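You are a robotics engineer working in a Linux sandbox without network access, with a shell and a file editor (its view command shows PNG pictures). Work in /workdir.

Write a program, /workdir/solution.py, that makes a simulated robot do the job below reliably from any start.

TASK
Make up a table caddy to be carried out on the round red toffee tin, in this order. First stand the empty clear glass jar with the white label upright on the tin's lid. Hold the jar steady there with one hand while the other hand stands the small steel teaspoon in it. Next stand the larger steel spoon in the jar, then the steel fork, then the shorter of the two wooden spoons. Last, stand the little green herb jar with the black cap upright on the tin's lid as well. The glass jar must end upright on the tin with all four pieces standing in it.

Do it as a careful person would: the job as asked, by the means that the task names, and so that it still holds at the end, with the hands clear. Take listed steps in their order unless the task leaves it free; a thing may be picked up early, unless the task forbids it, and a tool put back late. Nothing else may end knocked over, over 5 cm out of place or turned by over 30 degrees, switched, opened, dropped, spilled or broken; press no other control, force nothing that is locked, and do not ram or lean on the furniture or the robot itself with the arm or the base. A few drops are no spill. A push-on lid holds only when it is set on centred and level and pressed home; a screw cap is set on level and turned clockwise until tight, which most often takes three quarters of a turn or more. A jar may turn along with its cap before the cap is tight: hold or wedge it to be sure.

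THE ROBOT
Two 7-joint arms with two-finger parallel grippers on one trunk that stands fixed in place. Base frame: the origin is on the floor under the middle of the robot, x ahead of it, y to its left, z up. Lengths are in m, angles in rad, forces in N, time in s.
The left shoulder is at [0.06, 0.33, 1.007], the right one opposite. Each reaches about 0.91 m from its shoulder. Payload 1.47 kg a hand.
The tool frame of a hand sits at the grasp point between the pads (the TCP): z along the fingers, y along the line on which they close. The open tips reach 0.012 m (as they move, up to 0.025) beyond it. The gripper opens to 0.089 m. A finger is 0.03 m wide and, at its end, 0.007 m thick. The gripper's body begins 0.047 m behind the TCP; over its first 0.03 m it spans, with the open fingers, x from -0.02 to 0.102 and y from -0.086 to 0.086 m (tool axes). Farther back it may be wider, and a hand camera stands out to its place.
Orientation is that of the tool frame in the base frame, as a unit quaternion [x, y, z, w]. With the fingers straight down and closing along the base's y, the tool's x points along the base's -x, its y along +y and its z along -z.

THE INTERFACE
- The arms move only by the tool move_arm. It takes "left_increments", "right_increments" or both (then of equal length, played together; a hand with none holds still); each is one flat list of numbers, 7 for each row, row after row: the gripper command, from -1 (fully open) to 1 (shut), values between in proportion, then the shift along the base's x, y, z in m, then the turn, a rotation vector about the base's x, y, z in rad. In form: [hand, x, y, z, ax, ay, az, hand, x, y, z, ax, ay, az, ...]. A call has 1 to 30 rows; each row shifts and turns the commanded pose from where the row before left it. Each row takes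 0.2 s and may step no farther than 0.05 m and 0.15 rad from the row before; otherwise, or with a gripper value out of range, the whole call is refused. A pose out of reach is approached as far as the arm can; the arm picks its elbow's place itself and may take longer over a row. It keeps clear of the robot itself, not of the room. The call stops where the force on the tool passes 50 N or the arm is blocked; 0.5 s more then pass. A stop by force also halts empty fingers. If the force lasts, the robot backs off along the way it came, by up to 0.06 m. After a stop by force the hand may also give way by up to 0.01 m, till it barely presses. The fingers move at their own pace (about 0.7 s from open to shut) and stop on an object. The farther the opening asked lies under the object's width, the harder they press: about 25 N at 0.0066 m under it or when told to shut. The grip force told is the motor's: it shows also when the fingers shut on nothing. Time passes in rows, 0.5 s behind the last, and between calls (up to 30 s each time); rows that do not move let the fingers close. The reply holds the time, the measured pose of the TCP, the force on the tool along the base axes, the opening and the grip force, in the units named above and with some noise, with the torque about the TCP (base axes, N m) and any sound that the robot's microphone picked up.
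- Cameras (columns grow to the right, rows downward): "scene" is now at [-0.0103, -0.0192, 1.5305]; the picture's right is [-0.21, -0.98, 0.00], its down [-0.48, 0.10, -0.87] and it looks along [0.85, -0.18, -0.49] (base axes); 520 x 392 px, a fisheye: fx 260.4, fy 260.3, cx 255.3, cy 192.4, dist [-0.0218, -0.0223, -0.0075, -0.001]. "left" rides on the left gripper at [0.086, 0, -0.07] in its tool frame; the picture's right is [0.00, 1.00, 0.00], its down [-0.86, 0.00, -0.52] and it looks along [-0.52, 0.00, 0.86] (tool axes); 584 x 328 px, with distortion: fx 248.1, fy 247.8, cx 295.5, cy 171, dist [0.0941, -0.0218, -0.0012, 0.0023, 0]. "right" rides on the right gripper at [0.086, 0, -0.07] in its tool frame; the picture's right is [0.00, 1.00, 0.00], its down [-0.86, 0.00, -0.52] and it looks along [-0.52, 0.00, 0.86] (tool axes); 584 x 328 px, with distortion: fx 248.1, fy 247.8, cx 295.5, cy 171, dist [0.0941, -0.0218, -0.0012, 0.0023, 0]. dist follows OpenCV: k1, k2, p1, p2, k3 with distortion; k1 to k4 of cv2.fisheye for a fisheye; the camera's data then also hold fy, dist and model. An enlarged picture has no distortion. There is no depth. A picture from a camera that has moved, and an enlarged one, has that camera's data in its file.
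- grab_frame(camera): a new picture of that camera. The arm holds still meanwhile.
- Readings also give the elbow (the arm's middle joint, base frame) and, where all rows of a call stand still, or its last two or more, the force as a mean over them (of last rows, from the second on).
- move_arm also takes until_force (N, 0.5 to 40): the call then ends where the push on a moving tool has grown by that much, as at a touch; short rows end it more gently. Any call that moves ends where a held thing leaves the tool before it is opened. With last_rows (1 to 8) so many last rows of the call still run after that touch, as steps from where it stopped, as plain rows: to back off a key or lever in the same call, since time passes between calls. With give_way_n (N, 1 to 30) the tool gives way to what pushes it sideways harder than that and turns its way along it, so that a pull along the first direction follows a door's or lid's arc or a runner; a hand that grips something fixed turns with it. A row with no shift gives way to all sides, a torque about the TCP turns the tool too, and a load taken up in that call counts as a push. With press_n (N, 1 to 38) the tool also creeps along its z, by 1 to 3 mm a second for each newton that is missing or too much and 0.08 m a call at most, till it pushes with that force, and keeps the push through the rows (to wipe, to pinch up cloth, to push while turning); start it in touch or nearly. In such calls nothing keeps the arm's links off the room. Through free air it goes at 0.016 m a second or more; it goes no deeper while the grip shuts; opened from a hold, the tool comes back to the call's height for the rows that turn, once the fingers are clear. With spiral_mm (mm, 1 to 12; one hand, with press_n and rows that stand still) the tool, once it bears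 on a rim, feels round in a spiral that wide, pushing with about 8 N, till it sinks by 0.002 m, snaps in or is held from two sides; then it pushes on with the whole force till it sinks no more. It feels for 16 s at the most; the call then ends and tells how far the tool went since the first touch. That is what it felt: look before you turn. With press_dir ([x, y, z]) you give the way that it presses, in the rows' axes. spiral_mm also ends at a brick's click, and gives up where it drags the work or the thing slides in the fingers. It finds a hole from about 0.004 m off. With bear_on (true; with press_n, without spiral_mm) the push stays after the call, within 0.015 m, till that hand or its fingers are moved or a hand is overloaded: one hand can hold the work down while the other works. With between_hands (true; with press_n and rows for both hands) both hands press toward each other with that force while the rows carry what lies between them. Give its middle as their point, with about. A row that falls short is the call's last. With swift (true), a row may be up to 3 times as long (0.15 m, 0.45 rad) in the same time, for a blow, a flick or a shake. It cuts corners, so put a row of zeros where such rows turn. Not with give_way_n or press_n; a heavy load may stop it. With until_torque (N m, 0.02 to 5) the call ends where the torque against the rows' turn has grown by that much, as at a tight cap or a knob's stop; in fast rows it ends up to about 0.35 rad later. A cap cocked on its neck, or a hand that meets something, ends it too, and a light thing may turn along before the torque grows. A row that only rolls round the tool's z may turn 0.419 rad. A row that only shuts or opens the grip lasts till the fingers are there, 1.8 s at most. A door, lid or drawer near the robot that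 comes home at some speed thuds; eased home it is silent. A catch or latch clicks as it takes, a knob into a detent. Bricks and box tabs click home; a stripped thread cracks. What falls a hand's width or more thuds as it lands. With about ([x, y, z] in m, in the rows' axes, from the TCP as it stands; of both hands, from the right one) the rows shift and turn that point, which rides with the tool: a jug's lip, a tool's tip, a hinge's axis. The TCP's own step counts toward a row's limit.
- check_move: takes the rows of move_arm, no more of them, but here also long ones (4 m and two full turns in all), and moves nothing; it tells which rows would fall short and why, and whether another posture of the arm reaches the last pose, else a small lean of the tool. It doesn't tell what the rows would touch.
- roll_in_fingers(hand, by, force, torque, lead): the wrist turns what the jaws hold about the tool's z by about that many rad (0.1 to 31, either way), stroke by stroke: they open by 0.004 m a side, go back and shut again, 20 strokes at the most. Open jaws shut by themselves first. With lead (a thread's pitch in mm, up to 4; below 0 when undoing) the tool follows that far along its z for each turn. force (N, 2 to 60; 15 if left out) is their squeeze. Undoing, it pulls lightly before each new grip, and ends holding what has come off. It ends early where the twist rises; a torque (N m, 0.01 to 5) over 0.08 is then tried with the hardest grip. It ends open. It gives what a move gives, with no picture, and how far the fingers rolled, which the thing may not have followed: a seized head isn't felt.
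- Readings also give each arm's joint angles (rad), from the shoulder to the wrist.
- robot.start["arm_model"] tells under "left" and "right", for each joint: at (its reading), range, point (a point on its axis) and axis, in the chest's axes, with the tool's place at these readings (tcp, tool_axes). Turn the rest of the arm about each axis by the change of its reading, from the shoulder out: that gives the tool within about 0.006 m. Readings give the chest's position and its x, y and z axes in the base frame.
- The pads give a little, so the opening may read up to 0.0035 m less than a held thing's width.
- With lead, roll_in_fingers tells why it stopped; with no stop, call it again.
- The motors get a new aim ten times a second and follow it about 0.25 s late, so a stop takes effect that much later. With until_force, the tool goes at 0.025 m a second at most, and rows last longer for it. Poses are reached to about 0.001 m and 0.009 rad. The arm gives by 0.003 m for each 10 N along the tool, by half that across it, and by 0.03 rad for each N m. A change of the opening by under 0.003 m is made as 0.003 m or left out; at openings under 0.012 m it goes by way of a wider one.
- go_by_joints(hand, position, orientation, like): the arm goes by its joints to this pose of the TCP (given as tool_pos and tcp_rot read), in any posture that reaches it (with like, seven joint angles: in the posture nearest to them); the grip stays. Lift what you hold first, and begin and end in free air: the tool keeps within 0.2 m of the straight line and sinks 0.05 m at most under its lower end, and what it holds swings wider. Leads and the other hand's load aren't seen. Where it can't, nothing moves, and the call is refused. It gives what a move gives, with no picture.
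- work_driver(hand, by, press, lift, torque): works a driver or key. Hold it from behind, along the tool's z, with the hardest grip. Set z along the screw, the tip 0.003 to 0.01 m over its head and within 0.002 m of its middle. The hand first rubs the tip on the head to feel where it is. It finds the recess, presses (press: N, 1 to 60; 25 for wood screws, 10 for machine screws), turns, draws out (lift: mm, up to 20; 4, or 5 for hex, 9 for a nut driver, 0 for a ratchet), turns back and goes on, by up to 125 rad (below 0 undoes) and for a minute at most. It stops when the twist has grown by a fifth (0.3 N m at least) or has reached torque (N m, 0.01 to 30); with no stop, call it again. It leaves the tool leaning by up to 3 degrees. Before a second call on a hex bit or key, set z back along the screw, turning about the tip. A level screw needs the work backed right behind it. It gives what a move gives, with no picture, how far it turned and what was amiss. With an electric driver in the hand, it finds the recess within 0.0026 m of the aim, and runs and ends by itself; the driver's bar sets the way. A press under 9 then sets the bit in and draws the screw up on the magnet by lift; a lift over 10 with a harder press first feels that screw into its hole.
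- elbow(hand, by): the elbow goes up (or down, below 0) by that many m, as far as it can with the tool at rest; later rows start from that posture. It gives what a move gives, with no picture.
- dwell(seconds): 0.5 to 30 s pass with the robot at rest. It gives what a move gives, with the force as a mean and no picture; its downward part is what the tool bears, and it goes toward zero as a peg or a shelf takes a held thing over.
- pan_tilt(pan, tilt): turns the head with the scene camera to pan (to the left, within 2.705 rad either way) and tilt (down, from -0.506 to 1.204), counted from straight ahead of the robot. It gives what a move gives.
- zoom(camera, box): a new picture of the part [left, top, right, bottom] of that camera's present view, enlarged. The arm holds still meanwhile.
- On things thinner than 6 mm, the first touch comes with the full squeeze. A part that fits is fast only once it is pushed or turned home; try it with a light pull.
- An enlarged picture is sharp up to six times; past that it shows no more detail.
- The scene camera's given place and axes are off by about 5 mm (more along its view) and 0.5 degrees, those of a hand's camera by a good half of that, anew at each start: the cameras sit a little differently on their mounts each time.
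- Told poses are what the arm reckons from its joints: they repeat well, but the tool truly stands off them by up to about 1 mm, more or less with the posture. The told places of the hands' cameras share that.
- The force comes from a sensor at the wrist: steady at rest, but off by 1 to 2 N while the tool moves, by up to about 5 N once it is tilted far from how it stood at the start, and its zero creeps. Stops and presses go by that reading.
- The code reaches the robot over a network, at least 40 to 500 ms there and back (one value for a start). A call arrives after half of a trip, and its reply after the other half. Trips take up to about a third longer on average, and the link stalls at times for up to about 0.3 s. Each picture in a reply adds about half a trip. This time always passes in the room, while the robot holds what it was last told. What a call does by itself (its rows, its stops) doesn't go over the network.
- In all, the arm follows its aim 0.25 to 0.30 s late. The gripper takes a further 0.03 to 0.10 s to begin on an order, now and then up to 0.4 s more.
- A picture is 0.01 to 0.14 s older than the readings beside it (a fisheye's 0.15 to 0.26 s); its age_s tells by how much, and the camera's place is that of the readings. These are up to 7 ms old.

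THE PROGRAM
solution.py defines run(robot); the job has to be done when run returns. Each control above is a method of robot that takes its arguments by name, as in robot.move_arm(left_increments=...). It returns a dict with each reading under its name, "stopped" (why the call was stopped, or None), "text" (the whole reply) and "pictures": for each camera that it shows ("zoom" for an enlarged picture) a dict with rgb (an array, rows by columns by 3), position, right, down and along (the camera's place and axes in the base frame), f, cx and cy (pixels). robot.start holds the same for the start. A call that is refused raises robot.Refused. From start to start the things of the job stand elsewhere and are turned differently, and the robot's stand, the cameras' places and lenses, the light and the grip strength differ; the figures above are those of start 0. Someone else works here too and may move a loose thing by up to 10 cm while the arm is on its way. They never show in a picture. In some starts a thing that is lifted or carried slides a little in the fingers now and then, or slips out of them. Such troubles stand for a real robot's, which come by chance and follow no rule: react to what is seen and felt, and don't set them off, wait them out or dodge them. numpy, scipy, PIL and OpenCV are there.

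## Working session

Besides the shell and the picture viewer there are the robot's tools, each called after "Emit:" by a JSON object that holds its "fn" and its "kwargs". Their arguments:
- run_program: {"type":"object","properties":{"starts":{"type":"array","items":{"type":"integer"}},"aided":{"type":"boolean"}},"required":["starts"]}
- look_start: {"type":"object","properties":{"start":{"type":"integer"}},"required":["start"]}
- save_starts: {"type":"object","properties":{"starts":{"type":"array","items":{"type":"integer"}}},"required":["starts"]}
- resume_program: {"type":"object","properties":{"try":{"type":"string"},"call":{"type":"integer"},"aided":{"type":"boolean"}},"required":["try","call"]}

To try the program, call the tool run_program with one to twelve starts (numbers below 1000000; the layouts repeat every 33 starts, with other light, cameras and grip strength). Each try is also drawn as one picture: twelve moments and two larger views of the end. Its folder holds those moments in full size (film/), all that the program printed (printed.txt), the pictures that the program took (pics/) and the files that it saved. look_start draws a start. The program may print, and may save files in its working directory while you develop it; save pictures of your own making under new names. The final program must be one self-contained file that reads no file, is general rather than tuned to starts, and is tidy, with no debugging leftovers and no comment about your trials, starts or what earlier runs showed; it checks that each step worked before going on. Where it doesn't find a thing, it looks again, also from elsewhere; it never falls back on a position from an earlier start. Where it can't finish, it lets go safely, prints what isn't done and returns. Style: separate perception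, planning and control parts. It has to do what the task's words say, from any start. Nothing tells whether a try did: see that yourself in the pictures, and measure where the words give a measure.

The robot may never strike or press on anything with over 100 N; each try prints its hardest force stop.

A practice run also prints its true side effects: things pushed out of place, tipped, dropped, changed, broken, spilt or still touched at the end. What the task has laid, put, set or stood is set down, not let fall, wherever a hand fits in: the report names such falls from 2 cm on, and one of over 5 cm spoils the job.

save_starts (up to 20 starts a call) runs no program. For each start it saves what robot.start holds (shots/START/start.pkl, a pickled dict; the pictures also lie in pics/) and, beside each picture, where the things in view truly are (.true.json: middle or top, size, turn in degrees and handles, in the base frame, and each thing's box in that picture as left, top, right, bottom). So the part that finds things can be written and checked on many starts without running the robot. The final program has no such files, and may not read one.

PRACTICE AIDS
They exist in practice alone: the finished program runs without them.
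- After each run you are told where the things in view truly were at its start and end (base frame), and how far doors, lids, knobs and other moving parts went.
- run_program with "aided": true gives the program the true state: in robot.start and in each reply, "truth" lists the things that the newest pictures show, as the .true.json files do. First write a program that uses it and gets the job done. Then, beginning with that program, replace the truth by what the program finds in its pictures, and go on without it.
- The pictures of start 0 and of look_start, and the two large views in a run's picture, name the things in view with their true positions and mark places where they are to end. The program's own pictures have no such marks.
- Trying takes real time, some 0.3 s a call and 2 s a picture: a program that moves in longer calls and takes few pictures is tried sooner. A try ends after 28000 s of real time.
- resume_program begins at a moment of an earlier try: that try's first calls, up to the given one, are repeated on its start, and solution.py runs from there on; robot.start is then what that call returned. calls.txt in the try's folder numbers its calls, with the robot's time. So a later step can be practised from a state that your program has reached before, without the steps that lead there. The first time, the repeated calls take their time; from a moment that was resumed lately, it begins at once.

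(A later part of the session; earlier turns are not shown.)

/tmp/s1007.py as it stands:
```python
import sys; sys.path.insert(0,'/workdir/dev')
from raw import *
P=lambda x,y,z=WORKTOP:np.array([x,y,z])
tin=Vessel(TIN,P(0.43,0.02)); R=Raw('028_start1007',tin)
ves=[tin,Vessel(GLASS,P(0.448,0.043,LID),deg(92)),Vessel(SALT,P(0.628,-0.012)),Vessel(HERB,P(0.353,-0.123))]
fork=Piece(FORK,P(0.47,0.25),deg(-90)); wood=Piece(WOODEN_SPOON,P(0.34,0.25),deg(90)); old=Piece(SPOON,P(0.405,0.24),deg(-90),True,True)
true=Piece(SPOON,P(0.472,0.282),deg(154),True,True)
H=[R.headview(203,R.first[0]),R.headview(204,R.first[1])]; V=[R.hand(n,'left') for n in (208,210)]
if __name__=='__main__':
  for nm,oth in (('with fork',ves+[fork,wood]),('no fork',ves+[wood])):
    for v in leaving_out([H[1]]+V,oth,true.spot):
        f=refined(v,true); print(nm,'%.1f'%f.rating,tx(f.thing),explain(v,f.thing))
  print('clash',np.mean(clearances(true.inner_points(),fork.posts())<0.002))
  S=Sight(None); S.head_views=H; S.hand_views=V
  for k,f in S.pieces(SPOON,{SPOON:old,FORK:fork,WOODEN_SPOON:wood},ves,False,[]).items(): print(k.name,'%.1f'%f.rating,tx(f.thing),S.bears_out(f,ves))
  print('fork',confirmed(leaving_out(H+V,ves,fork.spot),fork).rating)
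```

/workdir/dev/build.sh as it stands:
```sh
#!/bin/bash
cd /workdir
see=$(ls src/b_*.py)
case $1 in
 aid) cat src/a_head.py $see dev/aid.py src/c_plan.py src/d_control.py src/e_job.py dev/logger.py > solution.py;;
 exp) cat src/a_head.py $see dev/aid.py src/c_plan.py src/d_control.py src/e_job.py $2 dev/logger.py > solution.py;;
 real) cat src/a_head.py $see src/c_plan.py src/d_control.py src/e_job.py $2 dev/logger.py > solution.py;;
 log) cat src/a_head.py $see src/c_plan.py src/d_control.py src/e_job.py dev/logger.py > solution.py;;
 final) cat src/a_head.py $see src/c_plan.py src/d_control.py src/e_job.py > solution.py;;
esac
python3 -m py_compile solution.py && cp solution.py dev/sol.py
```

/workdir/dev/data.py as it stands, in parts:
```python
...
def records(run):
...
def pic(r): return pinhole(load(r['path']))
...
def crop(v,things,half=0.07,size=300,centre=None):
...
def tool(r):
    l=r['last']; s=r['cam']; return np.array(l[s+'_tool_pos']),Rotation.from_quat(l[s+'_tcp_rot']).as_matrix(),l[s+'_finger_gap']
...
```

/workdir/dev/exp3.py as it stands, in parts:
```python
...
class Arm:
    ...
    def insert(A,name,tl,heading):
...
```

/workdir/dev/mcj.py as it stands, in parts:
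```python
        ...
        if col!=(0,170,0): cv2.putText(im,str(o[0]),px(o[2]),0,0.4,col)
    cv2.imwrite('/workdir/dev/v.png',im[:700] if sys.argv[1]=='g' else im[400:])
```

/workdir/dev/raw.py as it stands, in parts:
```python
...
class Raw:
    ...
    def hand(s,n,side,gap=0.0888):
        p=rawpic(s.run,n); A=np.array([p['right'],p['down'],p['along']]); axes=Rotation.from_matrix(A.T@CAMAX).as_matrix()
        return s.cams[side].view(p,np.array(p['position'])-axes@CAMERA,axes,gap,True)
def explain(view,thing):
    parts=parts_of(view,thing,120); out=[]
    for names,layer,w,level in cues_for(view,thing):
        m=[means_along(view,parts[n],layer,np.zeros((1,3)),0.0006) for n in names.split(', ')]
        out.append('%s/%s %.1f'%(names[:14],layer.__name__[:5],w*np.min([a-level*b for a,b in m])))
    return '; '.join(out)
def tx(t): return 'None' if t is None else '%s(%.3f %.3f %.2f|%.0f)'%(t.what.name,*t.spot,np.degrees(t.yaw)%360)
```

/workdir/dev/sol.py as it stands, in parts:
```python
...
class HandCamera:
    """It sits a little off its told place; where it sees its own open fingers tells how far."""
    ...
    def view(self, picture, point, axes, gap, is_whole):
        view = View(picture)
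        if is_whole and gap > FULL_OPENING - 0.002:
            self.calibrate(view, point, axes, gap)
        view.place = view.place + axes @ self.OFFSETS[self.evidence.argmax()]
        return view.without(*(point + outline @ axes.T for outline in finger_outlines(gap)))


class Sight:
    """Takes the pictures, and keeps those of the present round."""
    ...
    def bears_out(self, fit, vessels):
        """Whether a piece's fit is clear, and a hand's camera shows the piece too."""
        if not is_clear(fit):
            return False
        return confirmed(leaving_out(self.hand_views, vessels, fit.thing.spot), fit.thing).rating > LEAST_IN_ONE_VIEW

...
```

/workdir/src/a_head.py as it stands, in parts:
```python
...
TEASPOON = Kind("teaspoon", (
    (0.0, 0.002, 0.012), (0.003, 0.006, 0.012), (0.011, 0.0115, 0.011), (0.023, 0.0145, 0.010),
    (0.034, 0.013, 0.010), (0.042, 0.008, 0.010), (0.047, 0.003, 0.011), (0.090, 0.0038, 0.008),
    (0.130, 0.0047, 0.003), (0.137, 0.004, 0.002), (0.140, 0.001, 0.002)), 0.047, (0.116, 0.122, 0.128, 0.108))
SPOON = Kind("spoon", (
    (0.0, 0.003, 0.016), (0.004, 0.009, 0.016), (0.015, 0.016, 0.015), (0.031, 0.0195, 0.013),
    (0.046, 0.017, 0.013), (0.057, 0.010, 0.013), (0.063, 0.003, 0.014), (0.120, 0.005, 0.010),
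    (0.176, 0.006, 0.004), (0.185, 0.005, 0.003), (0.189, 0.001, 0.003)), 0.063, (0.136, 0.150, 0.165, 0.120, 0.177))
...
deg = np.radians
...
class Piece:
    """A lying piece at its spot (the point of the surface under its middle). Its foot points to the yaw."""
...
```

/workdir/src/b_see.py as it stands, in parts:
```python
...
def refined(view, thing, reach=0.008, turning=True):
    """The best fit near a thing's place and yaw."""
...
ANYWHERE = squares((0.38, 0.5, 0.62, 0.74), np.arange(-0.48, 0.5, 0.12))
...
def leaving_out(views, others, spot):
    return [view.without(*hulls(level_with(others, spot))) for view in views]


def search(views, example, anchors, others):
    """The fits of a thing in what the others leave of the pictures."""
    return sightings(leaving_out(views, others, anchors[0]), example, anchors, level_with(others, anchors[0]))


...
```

```bash
cd /workdir/dev; ./build.sh final; python3 lg.py 029_start1007 0 150 "apricot" | grep -v "^[0-9]* zoom zoom<close_up" | cut -c1-170 | head -100
```

```text
0 start _run_code<_run_module_as_main:203 t429 
1 pan_ti turn_head<_run_code
2 grab_f turn_head<_run_code [apric [0.593, 0.416, 0.949] -90]
6 move_a go<go_over t436 R(0.392 0.021 1.165|  -0 31) g88.8 F[0, 0, 0]
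7 zoom zoom<hand_view [apric [0.593, 0.416, 0.949] -90]
8 move_a park<align_hea t440 R(0.330 -0.421 1.151|   0 17) g88.8 F[0, 0, 0]
13 move_a go<go_over t444 L(0.368 0.239 1.165|   0 31) g88.8 F[0, 1, 0]
14 zoom zoom<hand_view
15 move_a go<go_over t453 L(0.235 0.406 1.167|  -0 31) g88.8 F[0, 0, 1]
16 zoom zoom<hand_view
17 move_a park<go_over t461 L(0.330 0.420 1.151|   0 17) g88.8 F[-1, 0, 0]
18 move_a go<go_over t465 R(0.623 -0.150 1.166|  -0 31) g88.8 F[0, 0, 0]
19 zoom zoom<hand_view
20 move_a go<go_over t468 R(0.483 -0.160 1.165|   0 31) g88.8 F[0, 0, 0]
21 zoom zoom<hand_view [apric [0.593, 0.416, 0.949] -90]
22 move_a park<go_over t470 R(0.330 -0.420 1.149|   0 17) g88.8 F[0, 0, 0]
23 move_a go<go_over t473 L(0.464 0.220 1.165|  -0 31) g88.8 F[0, 1, 1]
24 zoom zoom<hand_view
25 move_a go<go_over t486 L(0.435 0.281 1.166|   0 32) g88.8 F[0, 0, 1]
26 zoom zoom<hand_view [apric [0.593, 0.416, 0.949] -90]
27 move_a set_openi<hover_ove t500 L(0.435 0.281 1.166|   0 31) g29.6 F[0, 0, 1]
28 move_a go<hover_ove t502 L(0.521 0.254 1.116| -28 -0) g29.6 F[0, 0, 1]
29 move_a go<creep t507 L(0.522 0.254 1.022| -29 -0) g29.6 F[-1, 0, 1]
30 zoom zoom<hand_view [apric [0.593, 0.416, 0.949] -90]
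31 move_a park<clear_han t509 L(0.522 0.254 1.115| -28  0) g29.6 F[0, 0, 0]
32 move_a park<clear_han t511 L(0.329 0.420 1.149|   0 17) g29.6 F[0, 0, 0]
36 move_a set_openi<go_over t515 L(0.330 0.420 1.149|   0 17) g88.8 F[0, 1, 1]
37 move_a go<go_over t517 L(0.435 0.281 1.166|   0 31) g88.8 F[0, 0, 1]
38 zoom zoom<hand_view [apric [0.593, 0.416, 0.949] -90]
39 move_a park<go_over t519 L(0.330 0.420 1.150|  -0 18) g88.8 F[0, 0, 1]
40 move_a go<go_over t523 R(0.622 -0.149 1.167|  -0 31) g88.8 F[0, 0, 1]
41 zoom zoom<hand_view
42 move_a go<go_over t525 R(0.483 -0.161 1.164|   0 31) g88.8 F[0, 0, 0]
43 zoom zoom<hand_view [apric [0.593, 0.416, 0.949] -90]
44 move_a park<go_over t528 R(0.330 -0.419 1.151|  -0 17) g88.8 F[0, 0, 0]
45 move_a go<go_over t531 L(0.463 0.220 1.165|   1 31) g88.8 F[0, 0, 1]
46 zoom zoom<hand_view
47 move_a go<go_over t547 L(0.574 0.202 1.167|  -0 32) g88.8 F[0, 0, 1]
48 zoom zoom<hand_view
49 move_a go<go_over t563 L(0.686 0.467 1.165|   0 31) g88.8 F[0, 1, 0]
50 zoom zoom<hand_view
51 move_a go<go_over t578 L(0.577 0.389 1.166|   0 31) g88.8 F[0, 0, 1]
52 zoom zoom<hand_view [apric [0.593, 0.416, 0.949] -90]
53 move_a park<go_over t581 L(0.330 0.420 1.149|  -0 18) g88.8 F[0, 0, 1]
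54 move_a go<go_over t584 R(0.643 -0.341 1.166|   0 31) g88.8 F[0, 0, 0]
55 zoom zoom<hand_view
56 move_a go<go_over t586 R(0.442 -0.381 1.166|   0 31) g88.8 F[0, 0, 0]
57 zoom zoom<hand_view [apric [0.593, 0.416, 0.949] -90]
58 move_a go<go_over t589 R(0.383 -0.120 1.166|  -0 31) g88.8 F[0, 0, 0]
59 zoom zoom<hand_view [apric [0.593, 0.416, 0.949] -90]
60 move_a go<go_over t592 R(0.462 0.019 1.166|  -0 31) g88.8 F[0, 0, 0]
61 zoom zoom<hand_view [apric [0.593, 0.416, 0.949] -90]
62 move_a park<go_over t596 R(0.330 -0.419 1.150|   0 17) g88.8 F[0, 0, 0]
63 move_a go<go_over t599 L(0.442 0.360 1.166|   0 31) g88.8 F[0, 0, 1]
64 zoom zoom<hand_view [apric [0.593, 0.416, 0.949] -90]
65 move_a set_openi<hover_ove t615 L(0.442 0.360 1.166|   0 31) g29.6 F[0, 0, 0]
66 move_a go<hover_ove t618 L(0.638 0.349 1.115| -63  0) g28.8 F[-9, 4, 2]
67 move_a go<creep t619 L(0.638 0.349 1.115| -63  1) g28.8 F[-5, 0, 1] STOP stopped in row 1 (left hand)
68 move_a park<clear_han t623 L(0.332 0.420 1.150|  -0 17) g29.6 F[-1, 0, 1]
72 move_a set_openi<go_over t626 L(0.332 0.420 1.150|  -0 17) g88.8 F[0, 0, 0]
73 move_a go<go_over t630 L(0.582 0.383 1.166|   0 31) g88.8 F[0, 0, 0]
74 zoom zoom<hand_view [apric [0.632, 0.425, 0.949] -99]
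75 move_a park<go_over t633 L(0.331 0.420 1.149|  -0 17) g88.8 F[0, 0, 1]
76 move_a go<go_over t636 R(0.623 -0.149 1.166|   0 31) g88.8 F[0, 0, 0]
77 zoom zoom<hand_view
78 move_a go<go_over t638 R(0.482 -0.161 1.165|   0 32) g88.8 F[0, 0, 0]
79 zoom zoom<hand_view
80 move_a park<go_over t641 R(0.329 -0.419 1.151|  -0 17) g88.8 F[0, 0, 0]
81 move_a go<go_over t644 L(0.462 0.221 1.166|  -0 31) g88.8 F[-1, 0, 1]
82 zoom zoom<hand_view
83 move_a park<go_over t647 L(0.331 0.419 1.149|   0 17) g88.8 F[0, 0, 0]
84 move_a go<go_over t651 R(0.643 -0.341 1.167|   0 31) g88.8 F[0, 0, 0]
85 zoom zoom<hand_view
86 move_a go<go_over t654 R(0.443 -0.380 1.164|   0 31) g88.8 F[0, 0, 0]
87 zoom zoom<hand_view [apric [0.632, 0.425, 0.949] -99]
88 move_a go<go_over t657 R(0.384 -0.120 1.166|  -0 31) g88.8 F[0, 0, 0]
89 zoom zoom<hand_view [apric [0.632, 0.425, 0.949] -99]
90 move_a go<go_over t659 R(0.462 0.020 1.167|   0 31) g88.8 F[0, 0, 0]
91 zoom zoom<hand_view
92 move_a park<go_over t663 R(0.331 -0.420 1.150|   0 17) g88.8 F[0, 0, 0]
93 move_a go<go_over t665 L(0.444 0.360 1.166|   0 31) g88.8 F[0, 0, 1]
94 zoom zoom<hand_view [apric [0.632, 0.425, 0.949] -99]
95 move_a go<go_over t679 L(0.544 0.213 1.165|  -0 32) g88.8 F[-1, -1, 0]
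96 zoom zoom<hand_view
97 move_a go<go_over t693 L(0.593 0.176 1.165|   0 31) g88.8 F[0, 0, 0]
98 zoom zoom<hand_view
99 move_a set_openi<hover_ove t710 L(0.593 0.176 1.165|   0 31) g29.6 F[-1, 0, 0]
100 move_a go<hover_ove t716 L(0.587 0.173 1.116|-178 -0) g29.6 F[-1, -1, 1]
101 move_a go<creep t720 L(0.589 0.177 1.023|-178  0) g29.2 F[0, 2, 2]
102 zoom zoom<hand_view
103 move_a park<clear_han t723 L(0.589 0.173 1.115|-178  0) g29.6 F[-1, 0, 0]
104 move_a park<clear_han t729 L(0.329 0.419 1.150|  -0 17) g29.6 F[0, 0, 0]
105 go_by_ park<clear_han t732 L(0.330 0.420 1.150|   0 17) g29.6 F[-1, 0, 1]
109 move_a set_openi<go_over t735 L(0.330 0.420 1.150|   0 17) g88.8 F[-1, 0, 1]
110 move_a go<go_over t738 L(0.593 0.178 1.166|   0 31) g88.8 F[0, 0, 0]
111 zoom zoom<hand_view
112 move_a park<go_over t742 L(0.330 0.418 1.148|  -0 17) g88.8 F[0, 0, 0]
113 move_a go<go_over t746 R(0.623 -0.150 1.165|  -0 31) g88.8 F[0, 0, 0]
114 zoom zoom<hand_view
115 move_a go<go_over t748 R(0.482 -0.160 1.166|  -0 31) g88.8 F[0, 0, 0]
```

```bash
cd /workdir/dev; cat > /tmp/t3.py <<'E'
import sys; sys.path.insert(0,'/workdir/dev'); sys.path.insert(0,'/tmp')
from s1007 import *
import data
C=HandCamera(); ims=[]
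for r in data.records('029_start1007'):
    if r['cam']!='left' or r['n']>30: continue
    v=C.view(data.pic(r),*data.tool(r),True)
prior=Piece(SPOON,P(0.477,0.281),deg(151.5),True,True)
for nm,p in (('lost',prior),('new',replace(prior,is_lost=False)),('head',replace(prior,spot=P(0.469,0.274),yaw=deg(148)))):
    f=refined(*leaving_out([v],ves,p.spot),p,0.02); print(nm,'%.1f'%f.rating,tx(f.thing),explain(v,f.thing))
    f2=refined(*leaving_out([v],ves+[fork],p.spot),p,0.02); print('   fork masked %.1f'%f2.rating,tx(f2.thing))
    ims.append(data.crop(v,[f.thing,true],0.13,600,true.spot))
cv2.imwrite('/workdir/dev/v.png',np.hstack(ims[:2])[...,::-1])
E
timeout 60 python3 /tmp/t3.py
cat > /tmp/t4.py <<'E'
import sys; sys.path.insert(0,'/workdir/dev'); sys.path.insert(0,'/tmp')
from s1007 import *
V2=V+[R.hand(n,s) for n,s in ((215,'right'),(217,'right'),(220,'left'),(224,'left'),(226,'left'),(229,'right'),(231,'right'),(233,'right'),(235,'right'),(238,'left'))]
S=Sight(None); S.head_views=H; S.hand_views=V2
for k in (SPOON,TEASPOON):
    fits=search(H+V2,replace(old,kind=k),ANYWHERE,ves+[fork,wood,true])
    print([(round(f.rating,1),tx(f.thing),S.bears_out(f,ves)) for f in sorted(fits,key=lambda f:-f.rating)[:4]],flush=True)
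E
timeout 100 python3 /tmp/t4.py
```

```text
lost -0.1 spoon(0.464 0.286 0.91|153) handle edge/faint -1.7; head edge/faint -0.4; head/busy -0.5; head edge, nec/faint -0.6; by the handle/odd -0.2; by the handle/faint 1.1; past the end/busy -0.3; past the foot/busy -0.6; round/busy -0.3; round/faint 0.4; handle edge, h/in_si 3.0
   fork masked -0.5 spoon(0.464 0.286 0.91|153)
new 0.2 spoon(0.464 0.286 0.91|153) handle edge/faint -1.7; head edge/faint -0.4; head/busy -0.3; head edge, nec/faint -0.9; by the handle/odd -0.6; by the handle/faint 3.3; past the end/busy -1.0; past the foot/busy -1.8; round/busy -0.8; round/faint 1.3; handle edge, h/in_si 3.0
   fork masked -0.8 spoon(0.464 0.286 0.91|153)
head -0.1 spoon(0.464 0.286 0.91|153) handle edge/faint -1.7; head edge/faint -0.4; head/busy -0.5; head edge, nec/faint -0.6; by the handle/odd -0.2; by the handle/faint 1.1; past the end/busy -0.3; past the foot/busy -0.6; round/busy -0.3; round/faint 0.4; handle edge, h/in_si 3.0
   fork masked -0.5 spoon(0.464 0.286 0.91|153)
[(1.9, 'spoon(0.372 -0.527 0.91|283)', False), (1.8, 'spoon(0.372 -0.524 0.91|283)', False), (1.5, 'spoon(0.465 -0.531 0.91|196)', False), (1.0, 'spoon(0.363 -0.483 0.91|265)', False)]
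[(5.3, 'teaspoon(0.442 -0.543 0.91|209)', True), (5.3, 'teaspoon(0.442 -0.543 0.91|209)', True), (4.8, 'teaspoon(0.447 -0.540 0.91|204)', True), (4.3, 'teaspoon(0.465 0.270 0.91|341)', False)]
```

View /workdir/dev/v.png

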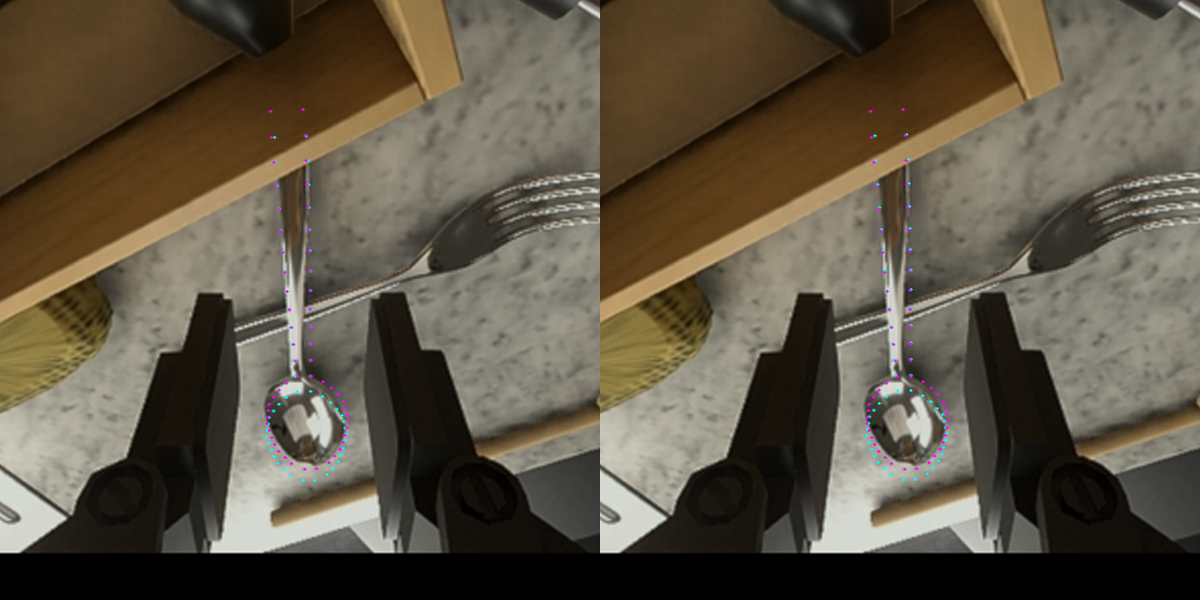

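```bash
cd /workdir; wc -l src/*.py solution.py; grep -n "is_lost\|LOST_CUES\|LEAST_IN_ONE_VIEW\|LEAST_RATING\|def is_clear\|def close_look\|def note_lost" src/*.py
```

```text
   324 src/a_head.py
   536 src/b_see.py
   164 src/b_see2.py
   452 src/c_plan.py
   204 src/d_control.py
   439 src/e_job.py
  2119 solution.py
  4238 total
src/a_head.py:253:    is_lost: bool = False     # whether a search has missed it, so that it may lie against or across other things
src/b_see.py:260:LOST_CUES = (*NEWCOMER_CUES[Piece], ("past the end", changed, -5, 0.3), ("past the foot", changed, -5, 0.3))
src/b_see.py:267:    cues, is_lost = CUES[thing.what], isinstance(thing, Piece) and thing.is_lost
src/b_see.py:268:    if is_lost:
src/b_see.py:275:    return (cues + NEWCOMER_CUES[type(thing)] * is_new + LOST_CUES * is_lost
src/b_see.py:404:LEAST_RATING = {TIN: 4.0, SALT: 4.2, HERB: 5.5, GLASS: 1.8, TEASPOON: 3.0, SPOON: 8.0, FORK: 6.0, WOODEN_SPOON: 16.0}
src/b_see.py:405:LEAST_IN_ONE_VIEW, LEAST_FROM_ABOVE = 1.0, 3.2
src/b_see.py:431:def is_clear(fit):
src/b_see.py:432:    return fit.thing is not None and fit.rating >= LEAST_RATING[fit.thing.what]
src/b_see.py:454:        fits.append(confirmed(leaving_out(views, others, last.spot), replace(last, is_new=False, is_lost=False)))
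src/b_see2.py:135:        return confirmed(leaving_out(self.hand_views, vessels, fit.thing.spot), fit.thing).rating > LEAST_IN_ONE_VIEW
src/b_see2.py:137:    def close_look(self, arm, thing, others, from_above=False):
src/b_see2.py:147:        least = LEAST_FROM_ABOVE if from_above else LEAST_IN_ONE_VIEW
src/e_job.py:56:        self.things[kind] = replace(self.things[kind], is_new=True, is_lost=False)
src/e_job.py:59:    def note_lost(self, kind):
src/e_job.py:63:            self.things[kind] = replace(self.things[kind], is_new=True, is_lost=True)
```

```bash
cd /workdir; sed -n 1,164p src/b_see2.py; sed -n 400,475p src/b_see.py
```

```text
# ======================================================================================
# Perception: the cameras
# ======================================================================================


def finger_lines(gap):
    """The outlines of the two finger tips as the hand's camera sees them, in the tool frame."""
    half, tip = gap / 2 + 0.0012, finger_reach(gap)
    line = [0.0, half, tip] + np.array([(-0.015, 0.0, -0.034), (-0.015, 0.0, -0.0005), (0.015, 0.0, -0.0005),
                                        (0.015, 0.007, 0.0), (0.015, 0.007, -0.014), (0.015, 0.008, -0.028)])
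    return [resampled(line * [1, side, 1], 34) for side in (-1, 1)]


def finger_outlines(gap):
    """Points that enclose each finger with its links, in the tool frame."""
    half, tip = gap / 2, finger_reach(gap)
    return [np.array([(x, side * (half + out), tip - back) for x in (-0.015, 0.015)
                      for out, back in ((0.0, 0.0), (0.008, 0.0), (0.0, 0.06), (0.03, 0.04))]) for side in (-1, 1)]


class HandCamera:
    """It sits a little off its told place; where it sees its own open fingers tells how far."""
    WHOLE, MIDDLE = [0, 0, 584, 328], [146, 82, 438, 246]
    OFFSETS = np.array(list(product(np.arange(-18, 19) * 0.0006, repeat=3)))

    def __init__(self):
        self.evidence = -20.0 * (self.OFFSETS ** 2).sum(1)

    def calibrate(self, view, point, axes, gap):
        steps = point + segments(*finger_lines(gap)) @ axes.T
        self.evidence += np.concatenate([means_along(view, steps, faint_edges, -part @ axes.T, 0.0006)[0]
                                         for part in np.array_split(self.OFFSETS, 4)])

    def view(self, picture, point, axes, gap, is_whole):
        view = View(picture)
        if is_whole and gap > FULL_OPENING - 0.002:
            self.calibrate(view, point, axes, gap)
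        view.place = view.place + axes @ self.OFFSETS[self.evidence.argmax()]
        return view.without(*(point + outline @ axes.T for outline in finger_outlines(gap)))


class Sight:
    """Takes the pictures, and keeps those of the present round."""
    SCANNED = np.array([(0.56, -0.15, WORKTOP + 0.03), (0.5, 0.25, WORKTOP)])

    def __init__(self, link):
        self.link = link
        self.cameras = {"left": HandCamera(), "right": HandCamera()}
        self.whole = self.head_error = None
        self.first_views = [None] * len(self.SCANNED)
        self.head_views, self.hand_views = [], []
        self.lid_view = None

    def turn_head(self):
        self.link.call("pan_tilt", pan=0.0, tilt=0.8)
        self.whole = self.link.call("grab_frame", camera="scene")["pictures"]["scene"]

    def zoom(self, camera, box):
        return self.link.call("zoom", camera=camera, box=[int(side) for side in box])["pictures"]["zoom"]

    def close_up(self, point, half, earlier=None):
        """The head's view of a square round a point, to be compared with an earlier one of the same place."""
        whole = self.whole
        seen = np.array([whole["right"], whole["down"], whole["along"]]) @ (point - whole["position"])
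        aside, distance = max(np.hypot(*seen[:2]), 1e-9), np.linalg.norm(seen)
        pixel = [whole["cx"], whole["cy"]] + whole["f"] * np.arcsin(aside / distance) * seen[:2] / aside
        box = np.tile(pixel, 2) + whole["f"] * half / distance * np.array([-1, -1, 1, 1])
        same = earlier is not None and np.abs(box - earlier.box).max() < 3
        box = earlier.box if same else np.clip(box, 0, whole["rgb"].shape[1::-1] * 2)
        view = View(self.zoom("scene", box))
        view.box, view.earlier = box, earlier if same else view
        if self.head_error is not None:
            view.axes = view.axes @ self.head_error.T
        return view

    def align_head(self, as_seen, truly):
        """The head's camera is a little off its told axes; a point that a hand has seen too tells how far."""
        rays = unit(np.array([as_seen, truly]) - self.whole["position"])
        self.head_error = Rotation.from_rotvec(np.cross(*rays)).as_matrix()

    def scan(self):
        """Begin a round with new views of the worktop from the head."""
        self.head_views = [self.close_up(point, 0.27, first) for point, first in zip(self.SCANNED, self.first_views)]
        self.first_views = [view.earlier for view in self.head_views]
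        self.hand_views = []

    def hand_view(self, arm, box=HandCamera.WHOLE):
        picture = self.zoom(arm.side, box)
        return self.cameras[arm.side].view(picture, arm.reading("tool_pos"), arm.measured_axes, arm.gap,
                                           is_whole=box is HandCamera.WHOLE)

    def look_with(self, arm):
        self.hand_views.append(self.hand_view(arm))

    def has_been_over(self, spot):
        return any(apart(view.place, spot) < 0.06 for view in self.hand_views)

    def look_at_lid(self, tin):
        """A new close view of the lid and the room over it, to be compared with the first one at this place."""
        self.lid_view = self.close_up(tin.on_axis(0.24), 0.19, self.lid_view and self.lid_view.earlier)
        return self.lid_view

    def vessel(self, shape, others, fallen, tried):
        """A vessel on the worktop or the lid, or None. It is taken to be upright unless it may have
        fallen. Clear glass is too faint for the head to find on the worktop."""
        others = [thing for thing in others if isinstance(thing, Vessel)]
        views = self.hand_views + self.head_views * (shape is not GLASS)
        places = [(views, FRONT if shape is HERB and not fallen else ANYWHERE)]
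        if shape in (GLASS, HERB):
            places += [([*self.hand_views, self.lid_view], lid) for lid in on_lid(others)]
        fit = likeliest([fit for (views, anchors), lying in product(places, {False, fallen})
                         for fit in search(views, Vessel(shape, np.zeros(3), 0.0, lying), anchors, others)], tried)
        return fit.thing if is_clear(fit) else None

    def pieces(self, wanted, last, vessels, anywhere, tried):
        """The best fits of the wanted piece and of those that are not where they last lay (None if never seen)."""
        views, stayed, areas = self.head_views + self.hand_views, [], {}
        for kind, piece in last.items():
            if kind is wanted and anywhere:
                areas[kind] = [ANYWHERE, *on_lid(vessels)]
            elif piece is None:
                areas[kind] = [FRONT]
            elif kind is not wanted and confirmed(leaving_out(views, vessels, piece.spot), piece).rating > -4.0:
                stayed.append(piece)
            else:
                areas[kind] = [list(at_height(piece.spot, WORKTOP) + level_grid(0.11, 0.11)), *on_lid(vessels)]
        return find_pieces(views, last, areas, vessels + stayed, tried)

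    def bears_out(self, fit, vessels):
        """Whether a piece's fit is clear, and a hand's camera shows the piece too."""
        if not is_clear(fit):
            return False
        return confirmed(leaving_out(self.hand_views, vessels, fit.thing.spot), fit.thing).rating > LEAST_IN_ONE_VIEW

    def close_look(self, arm, thing, others, from_above=False):
        """The thing as the hand's camera sees it close to where it was, or None. Only a look from
        above tells a vessel's yaw."""
        view = self.hand_view(arm, HandCamera.MIDDLE if from_above and thing.what is GLASS else HandCamera.WHOLE)
        reach = 0.03 if thing.what is TIN else 0.02
        if isinstance(thing, Piece):
            fit = refined(*leaving_out([view], others, thing.spot), thing, reach)
        else:
            turns = (0.0, np.pi / 4) if from_above and thing.period == np.pi / 2 else (0.0,)
            fit = best_of(refined(view, replace(thing, yaw=thing.yaw + turn), reach, from_above) for turn in turns)
        least = LEAST_FROM_ABOVE if from_above else LEAST_IN_ONE_VIEW
        return fit.thing if fit.rating > least and agree(fit.thing, thing, reach - 0.003) else None

    def on_lid_now(self, jar, arms):
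        """A jar as the newest view of the lid shows it, past the hands, or None."""
        view = self.lid_view.without(*(arm.pose.to_base(hand_points(arm.opening)) for arm in arms))
        fit = refined(view, jar, 0.06)
        return fit.thing if fit.rating > 0.0 else None

    def open_worktop(self, things):
        """A test for whether the head sees bare worktop, or one of the things, at and just before each point."""
        views = [view.without(*hulls(things), margin=0.014) for view in self.head_views]

        def is_free(points):
            points = np.stack([points, points - [0.035, 0.0, 0.0]], 1)
            return np.max([sampled(view, off_worktop, points).max(1) for view in views], axis=0) < 0.5

        return is_free


FRONT = squares((0.38, 0.5, 0.62), np.arange(-0.36, 0.4, 0.12))
ANYWHERE = squares((0.38, 0.5, 0.62, 0.74), np.arange(-0.48, 0.5, 0.12))
LEAST_RATING = {TIN: 4.0, SALT: 4.2, HERB: 5.5, GLASS: 1.8, TEASPOON: 3.0, SPOON: 8.0, FORK: 6.0, WOODEN_SPOON: 16.0}
LEAST_IN_ONE_VIEW, LEAST_FROM_ABOVE = 1.0, 3.2


def hulls(things):
    return [part for thing in things for part in thing.convex_parts()]


def level_with(others, spot):
    """What stands lower than a spot neither hides it nor is in the way."""
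    return [thing for thing in others if thing.spot[2] >= spot[2]]


def leaving_out(views, others, spot):
    return [view.without(*hulls(level_with(others, spot))) for view in views]


def search(views, example, anchors, others):
    """The fits of a thing in what the others leave of the pictures."""
    return sightings(leaving_out(views, others, anchors[0]), example, anchors, level_with(others, anchors[0]))


def on_lid(others):
    """The square of the tin's lid, if the tin is among these things."""
    return [[at_height(thing.spot, LID)] for thing in others if thing.what is TIN]


def is_clear(fit):
    return fit.thing is not None and fit.rating >= LEAST_RATING[fit.thing.what]


def is_like(thing, other):
    """Whether two sightings are much the same."""
    is_in_line = isinstance(thing, Vessel) or abs(nearest_angle(thing.yaw - other.yaw, 0.0)) < 0.2
    return is_in_line and agree(thing, other, 0.015)


def likeliest(fits, tried):
    """The best of the fits. Sightings like those that have been tried in vain count for less."""
    def standing(fit):
        return is_clear(fit), fit.rating - 3.0 * sum(is_like(fit.thing, other) for other in tried)

    return max(fits, key=standing, default=best_of([]))


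def best_piece(views, kind, last, areas, others, tried):
    """The best fit of a piece in the areas or where it last lay, within the head's field of view."""
    fits = [fit for anchors in areas for fit in search(views, last or Piece(kind, np.zeros(3), 0.0), anchors, others)
            if any(view.box is not None and view.shows(fit.thing.spot, -0.04) for view in views)]
    if last and not clashes(last, level_with(others, last.spot)):
        fits.append(confirmed(leaving_out(views, others, last.spot), replace(last, is_new=False, is_lost=False)))
    return likeliest(fits, tried)


def find_pieces(views, last, areas, others, tried):
    """The best fit of each kind of piece. The one that is least open to mistake is taken first and
    left out of the pictures, so that no piece passes for two."""
    def look_for(kind):
        return best_piece(views, kind, last[kind], areas[kind], others + taken, tried)

    found, taken = {}, []
    fits = {kind: look_for(kind) for kind in areas}
    while fits:
        kind = max(fits, key=lambda kind: (kind.wooden, fits[kind].rating))
        fit = fits.pop(kind)
        if fit.thing and clashes(fit.thing, level_with(taken, fit.thing.spot)):
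            fits[kind] = look_for(kind)
        else:
            found[kind] = fit
            taken += [fit.thing] * is_clear(fit)
    return found
```

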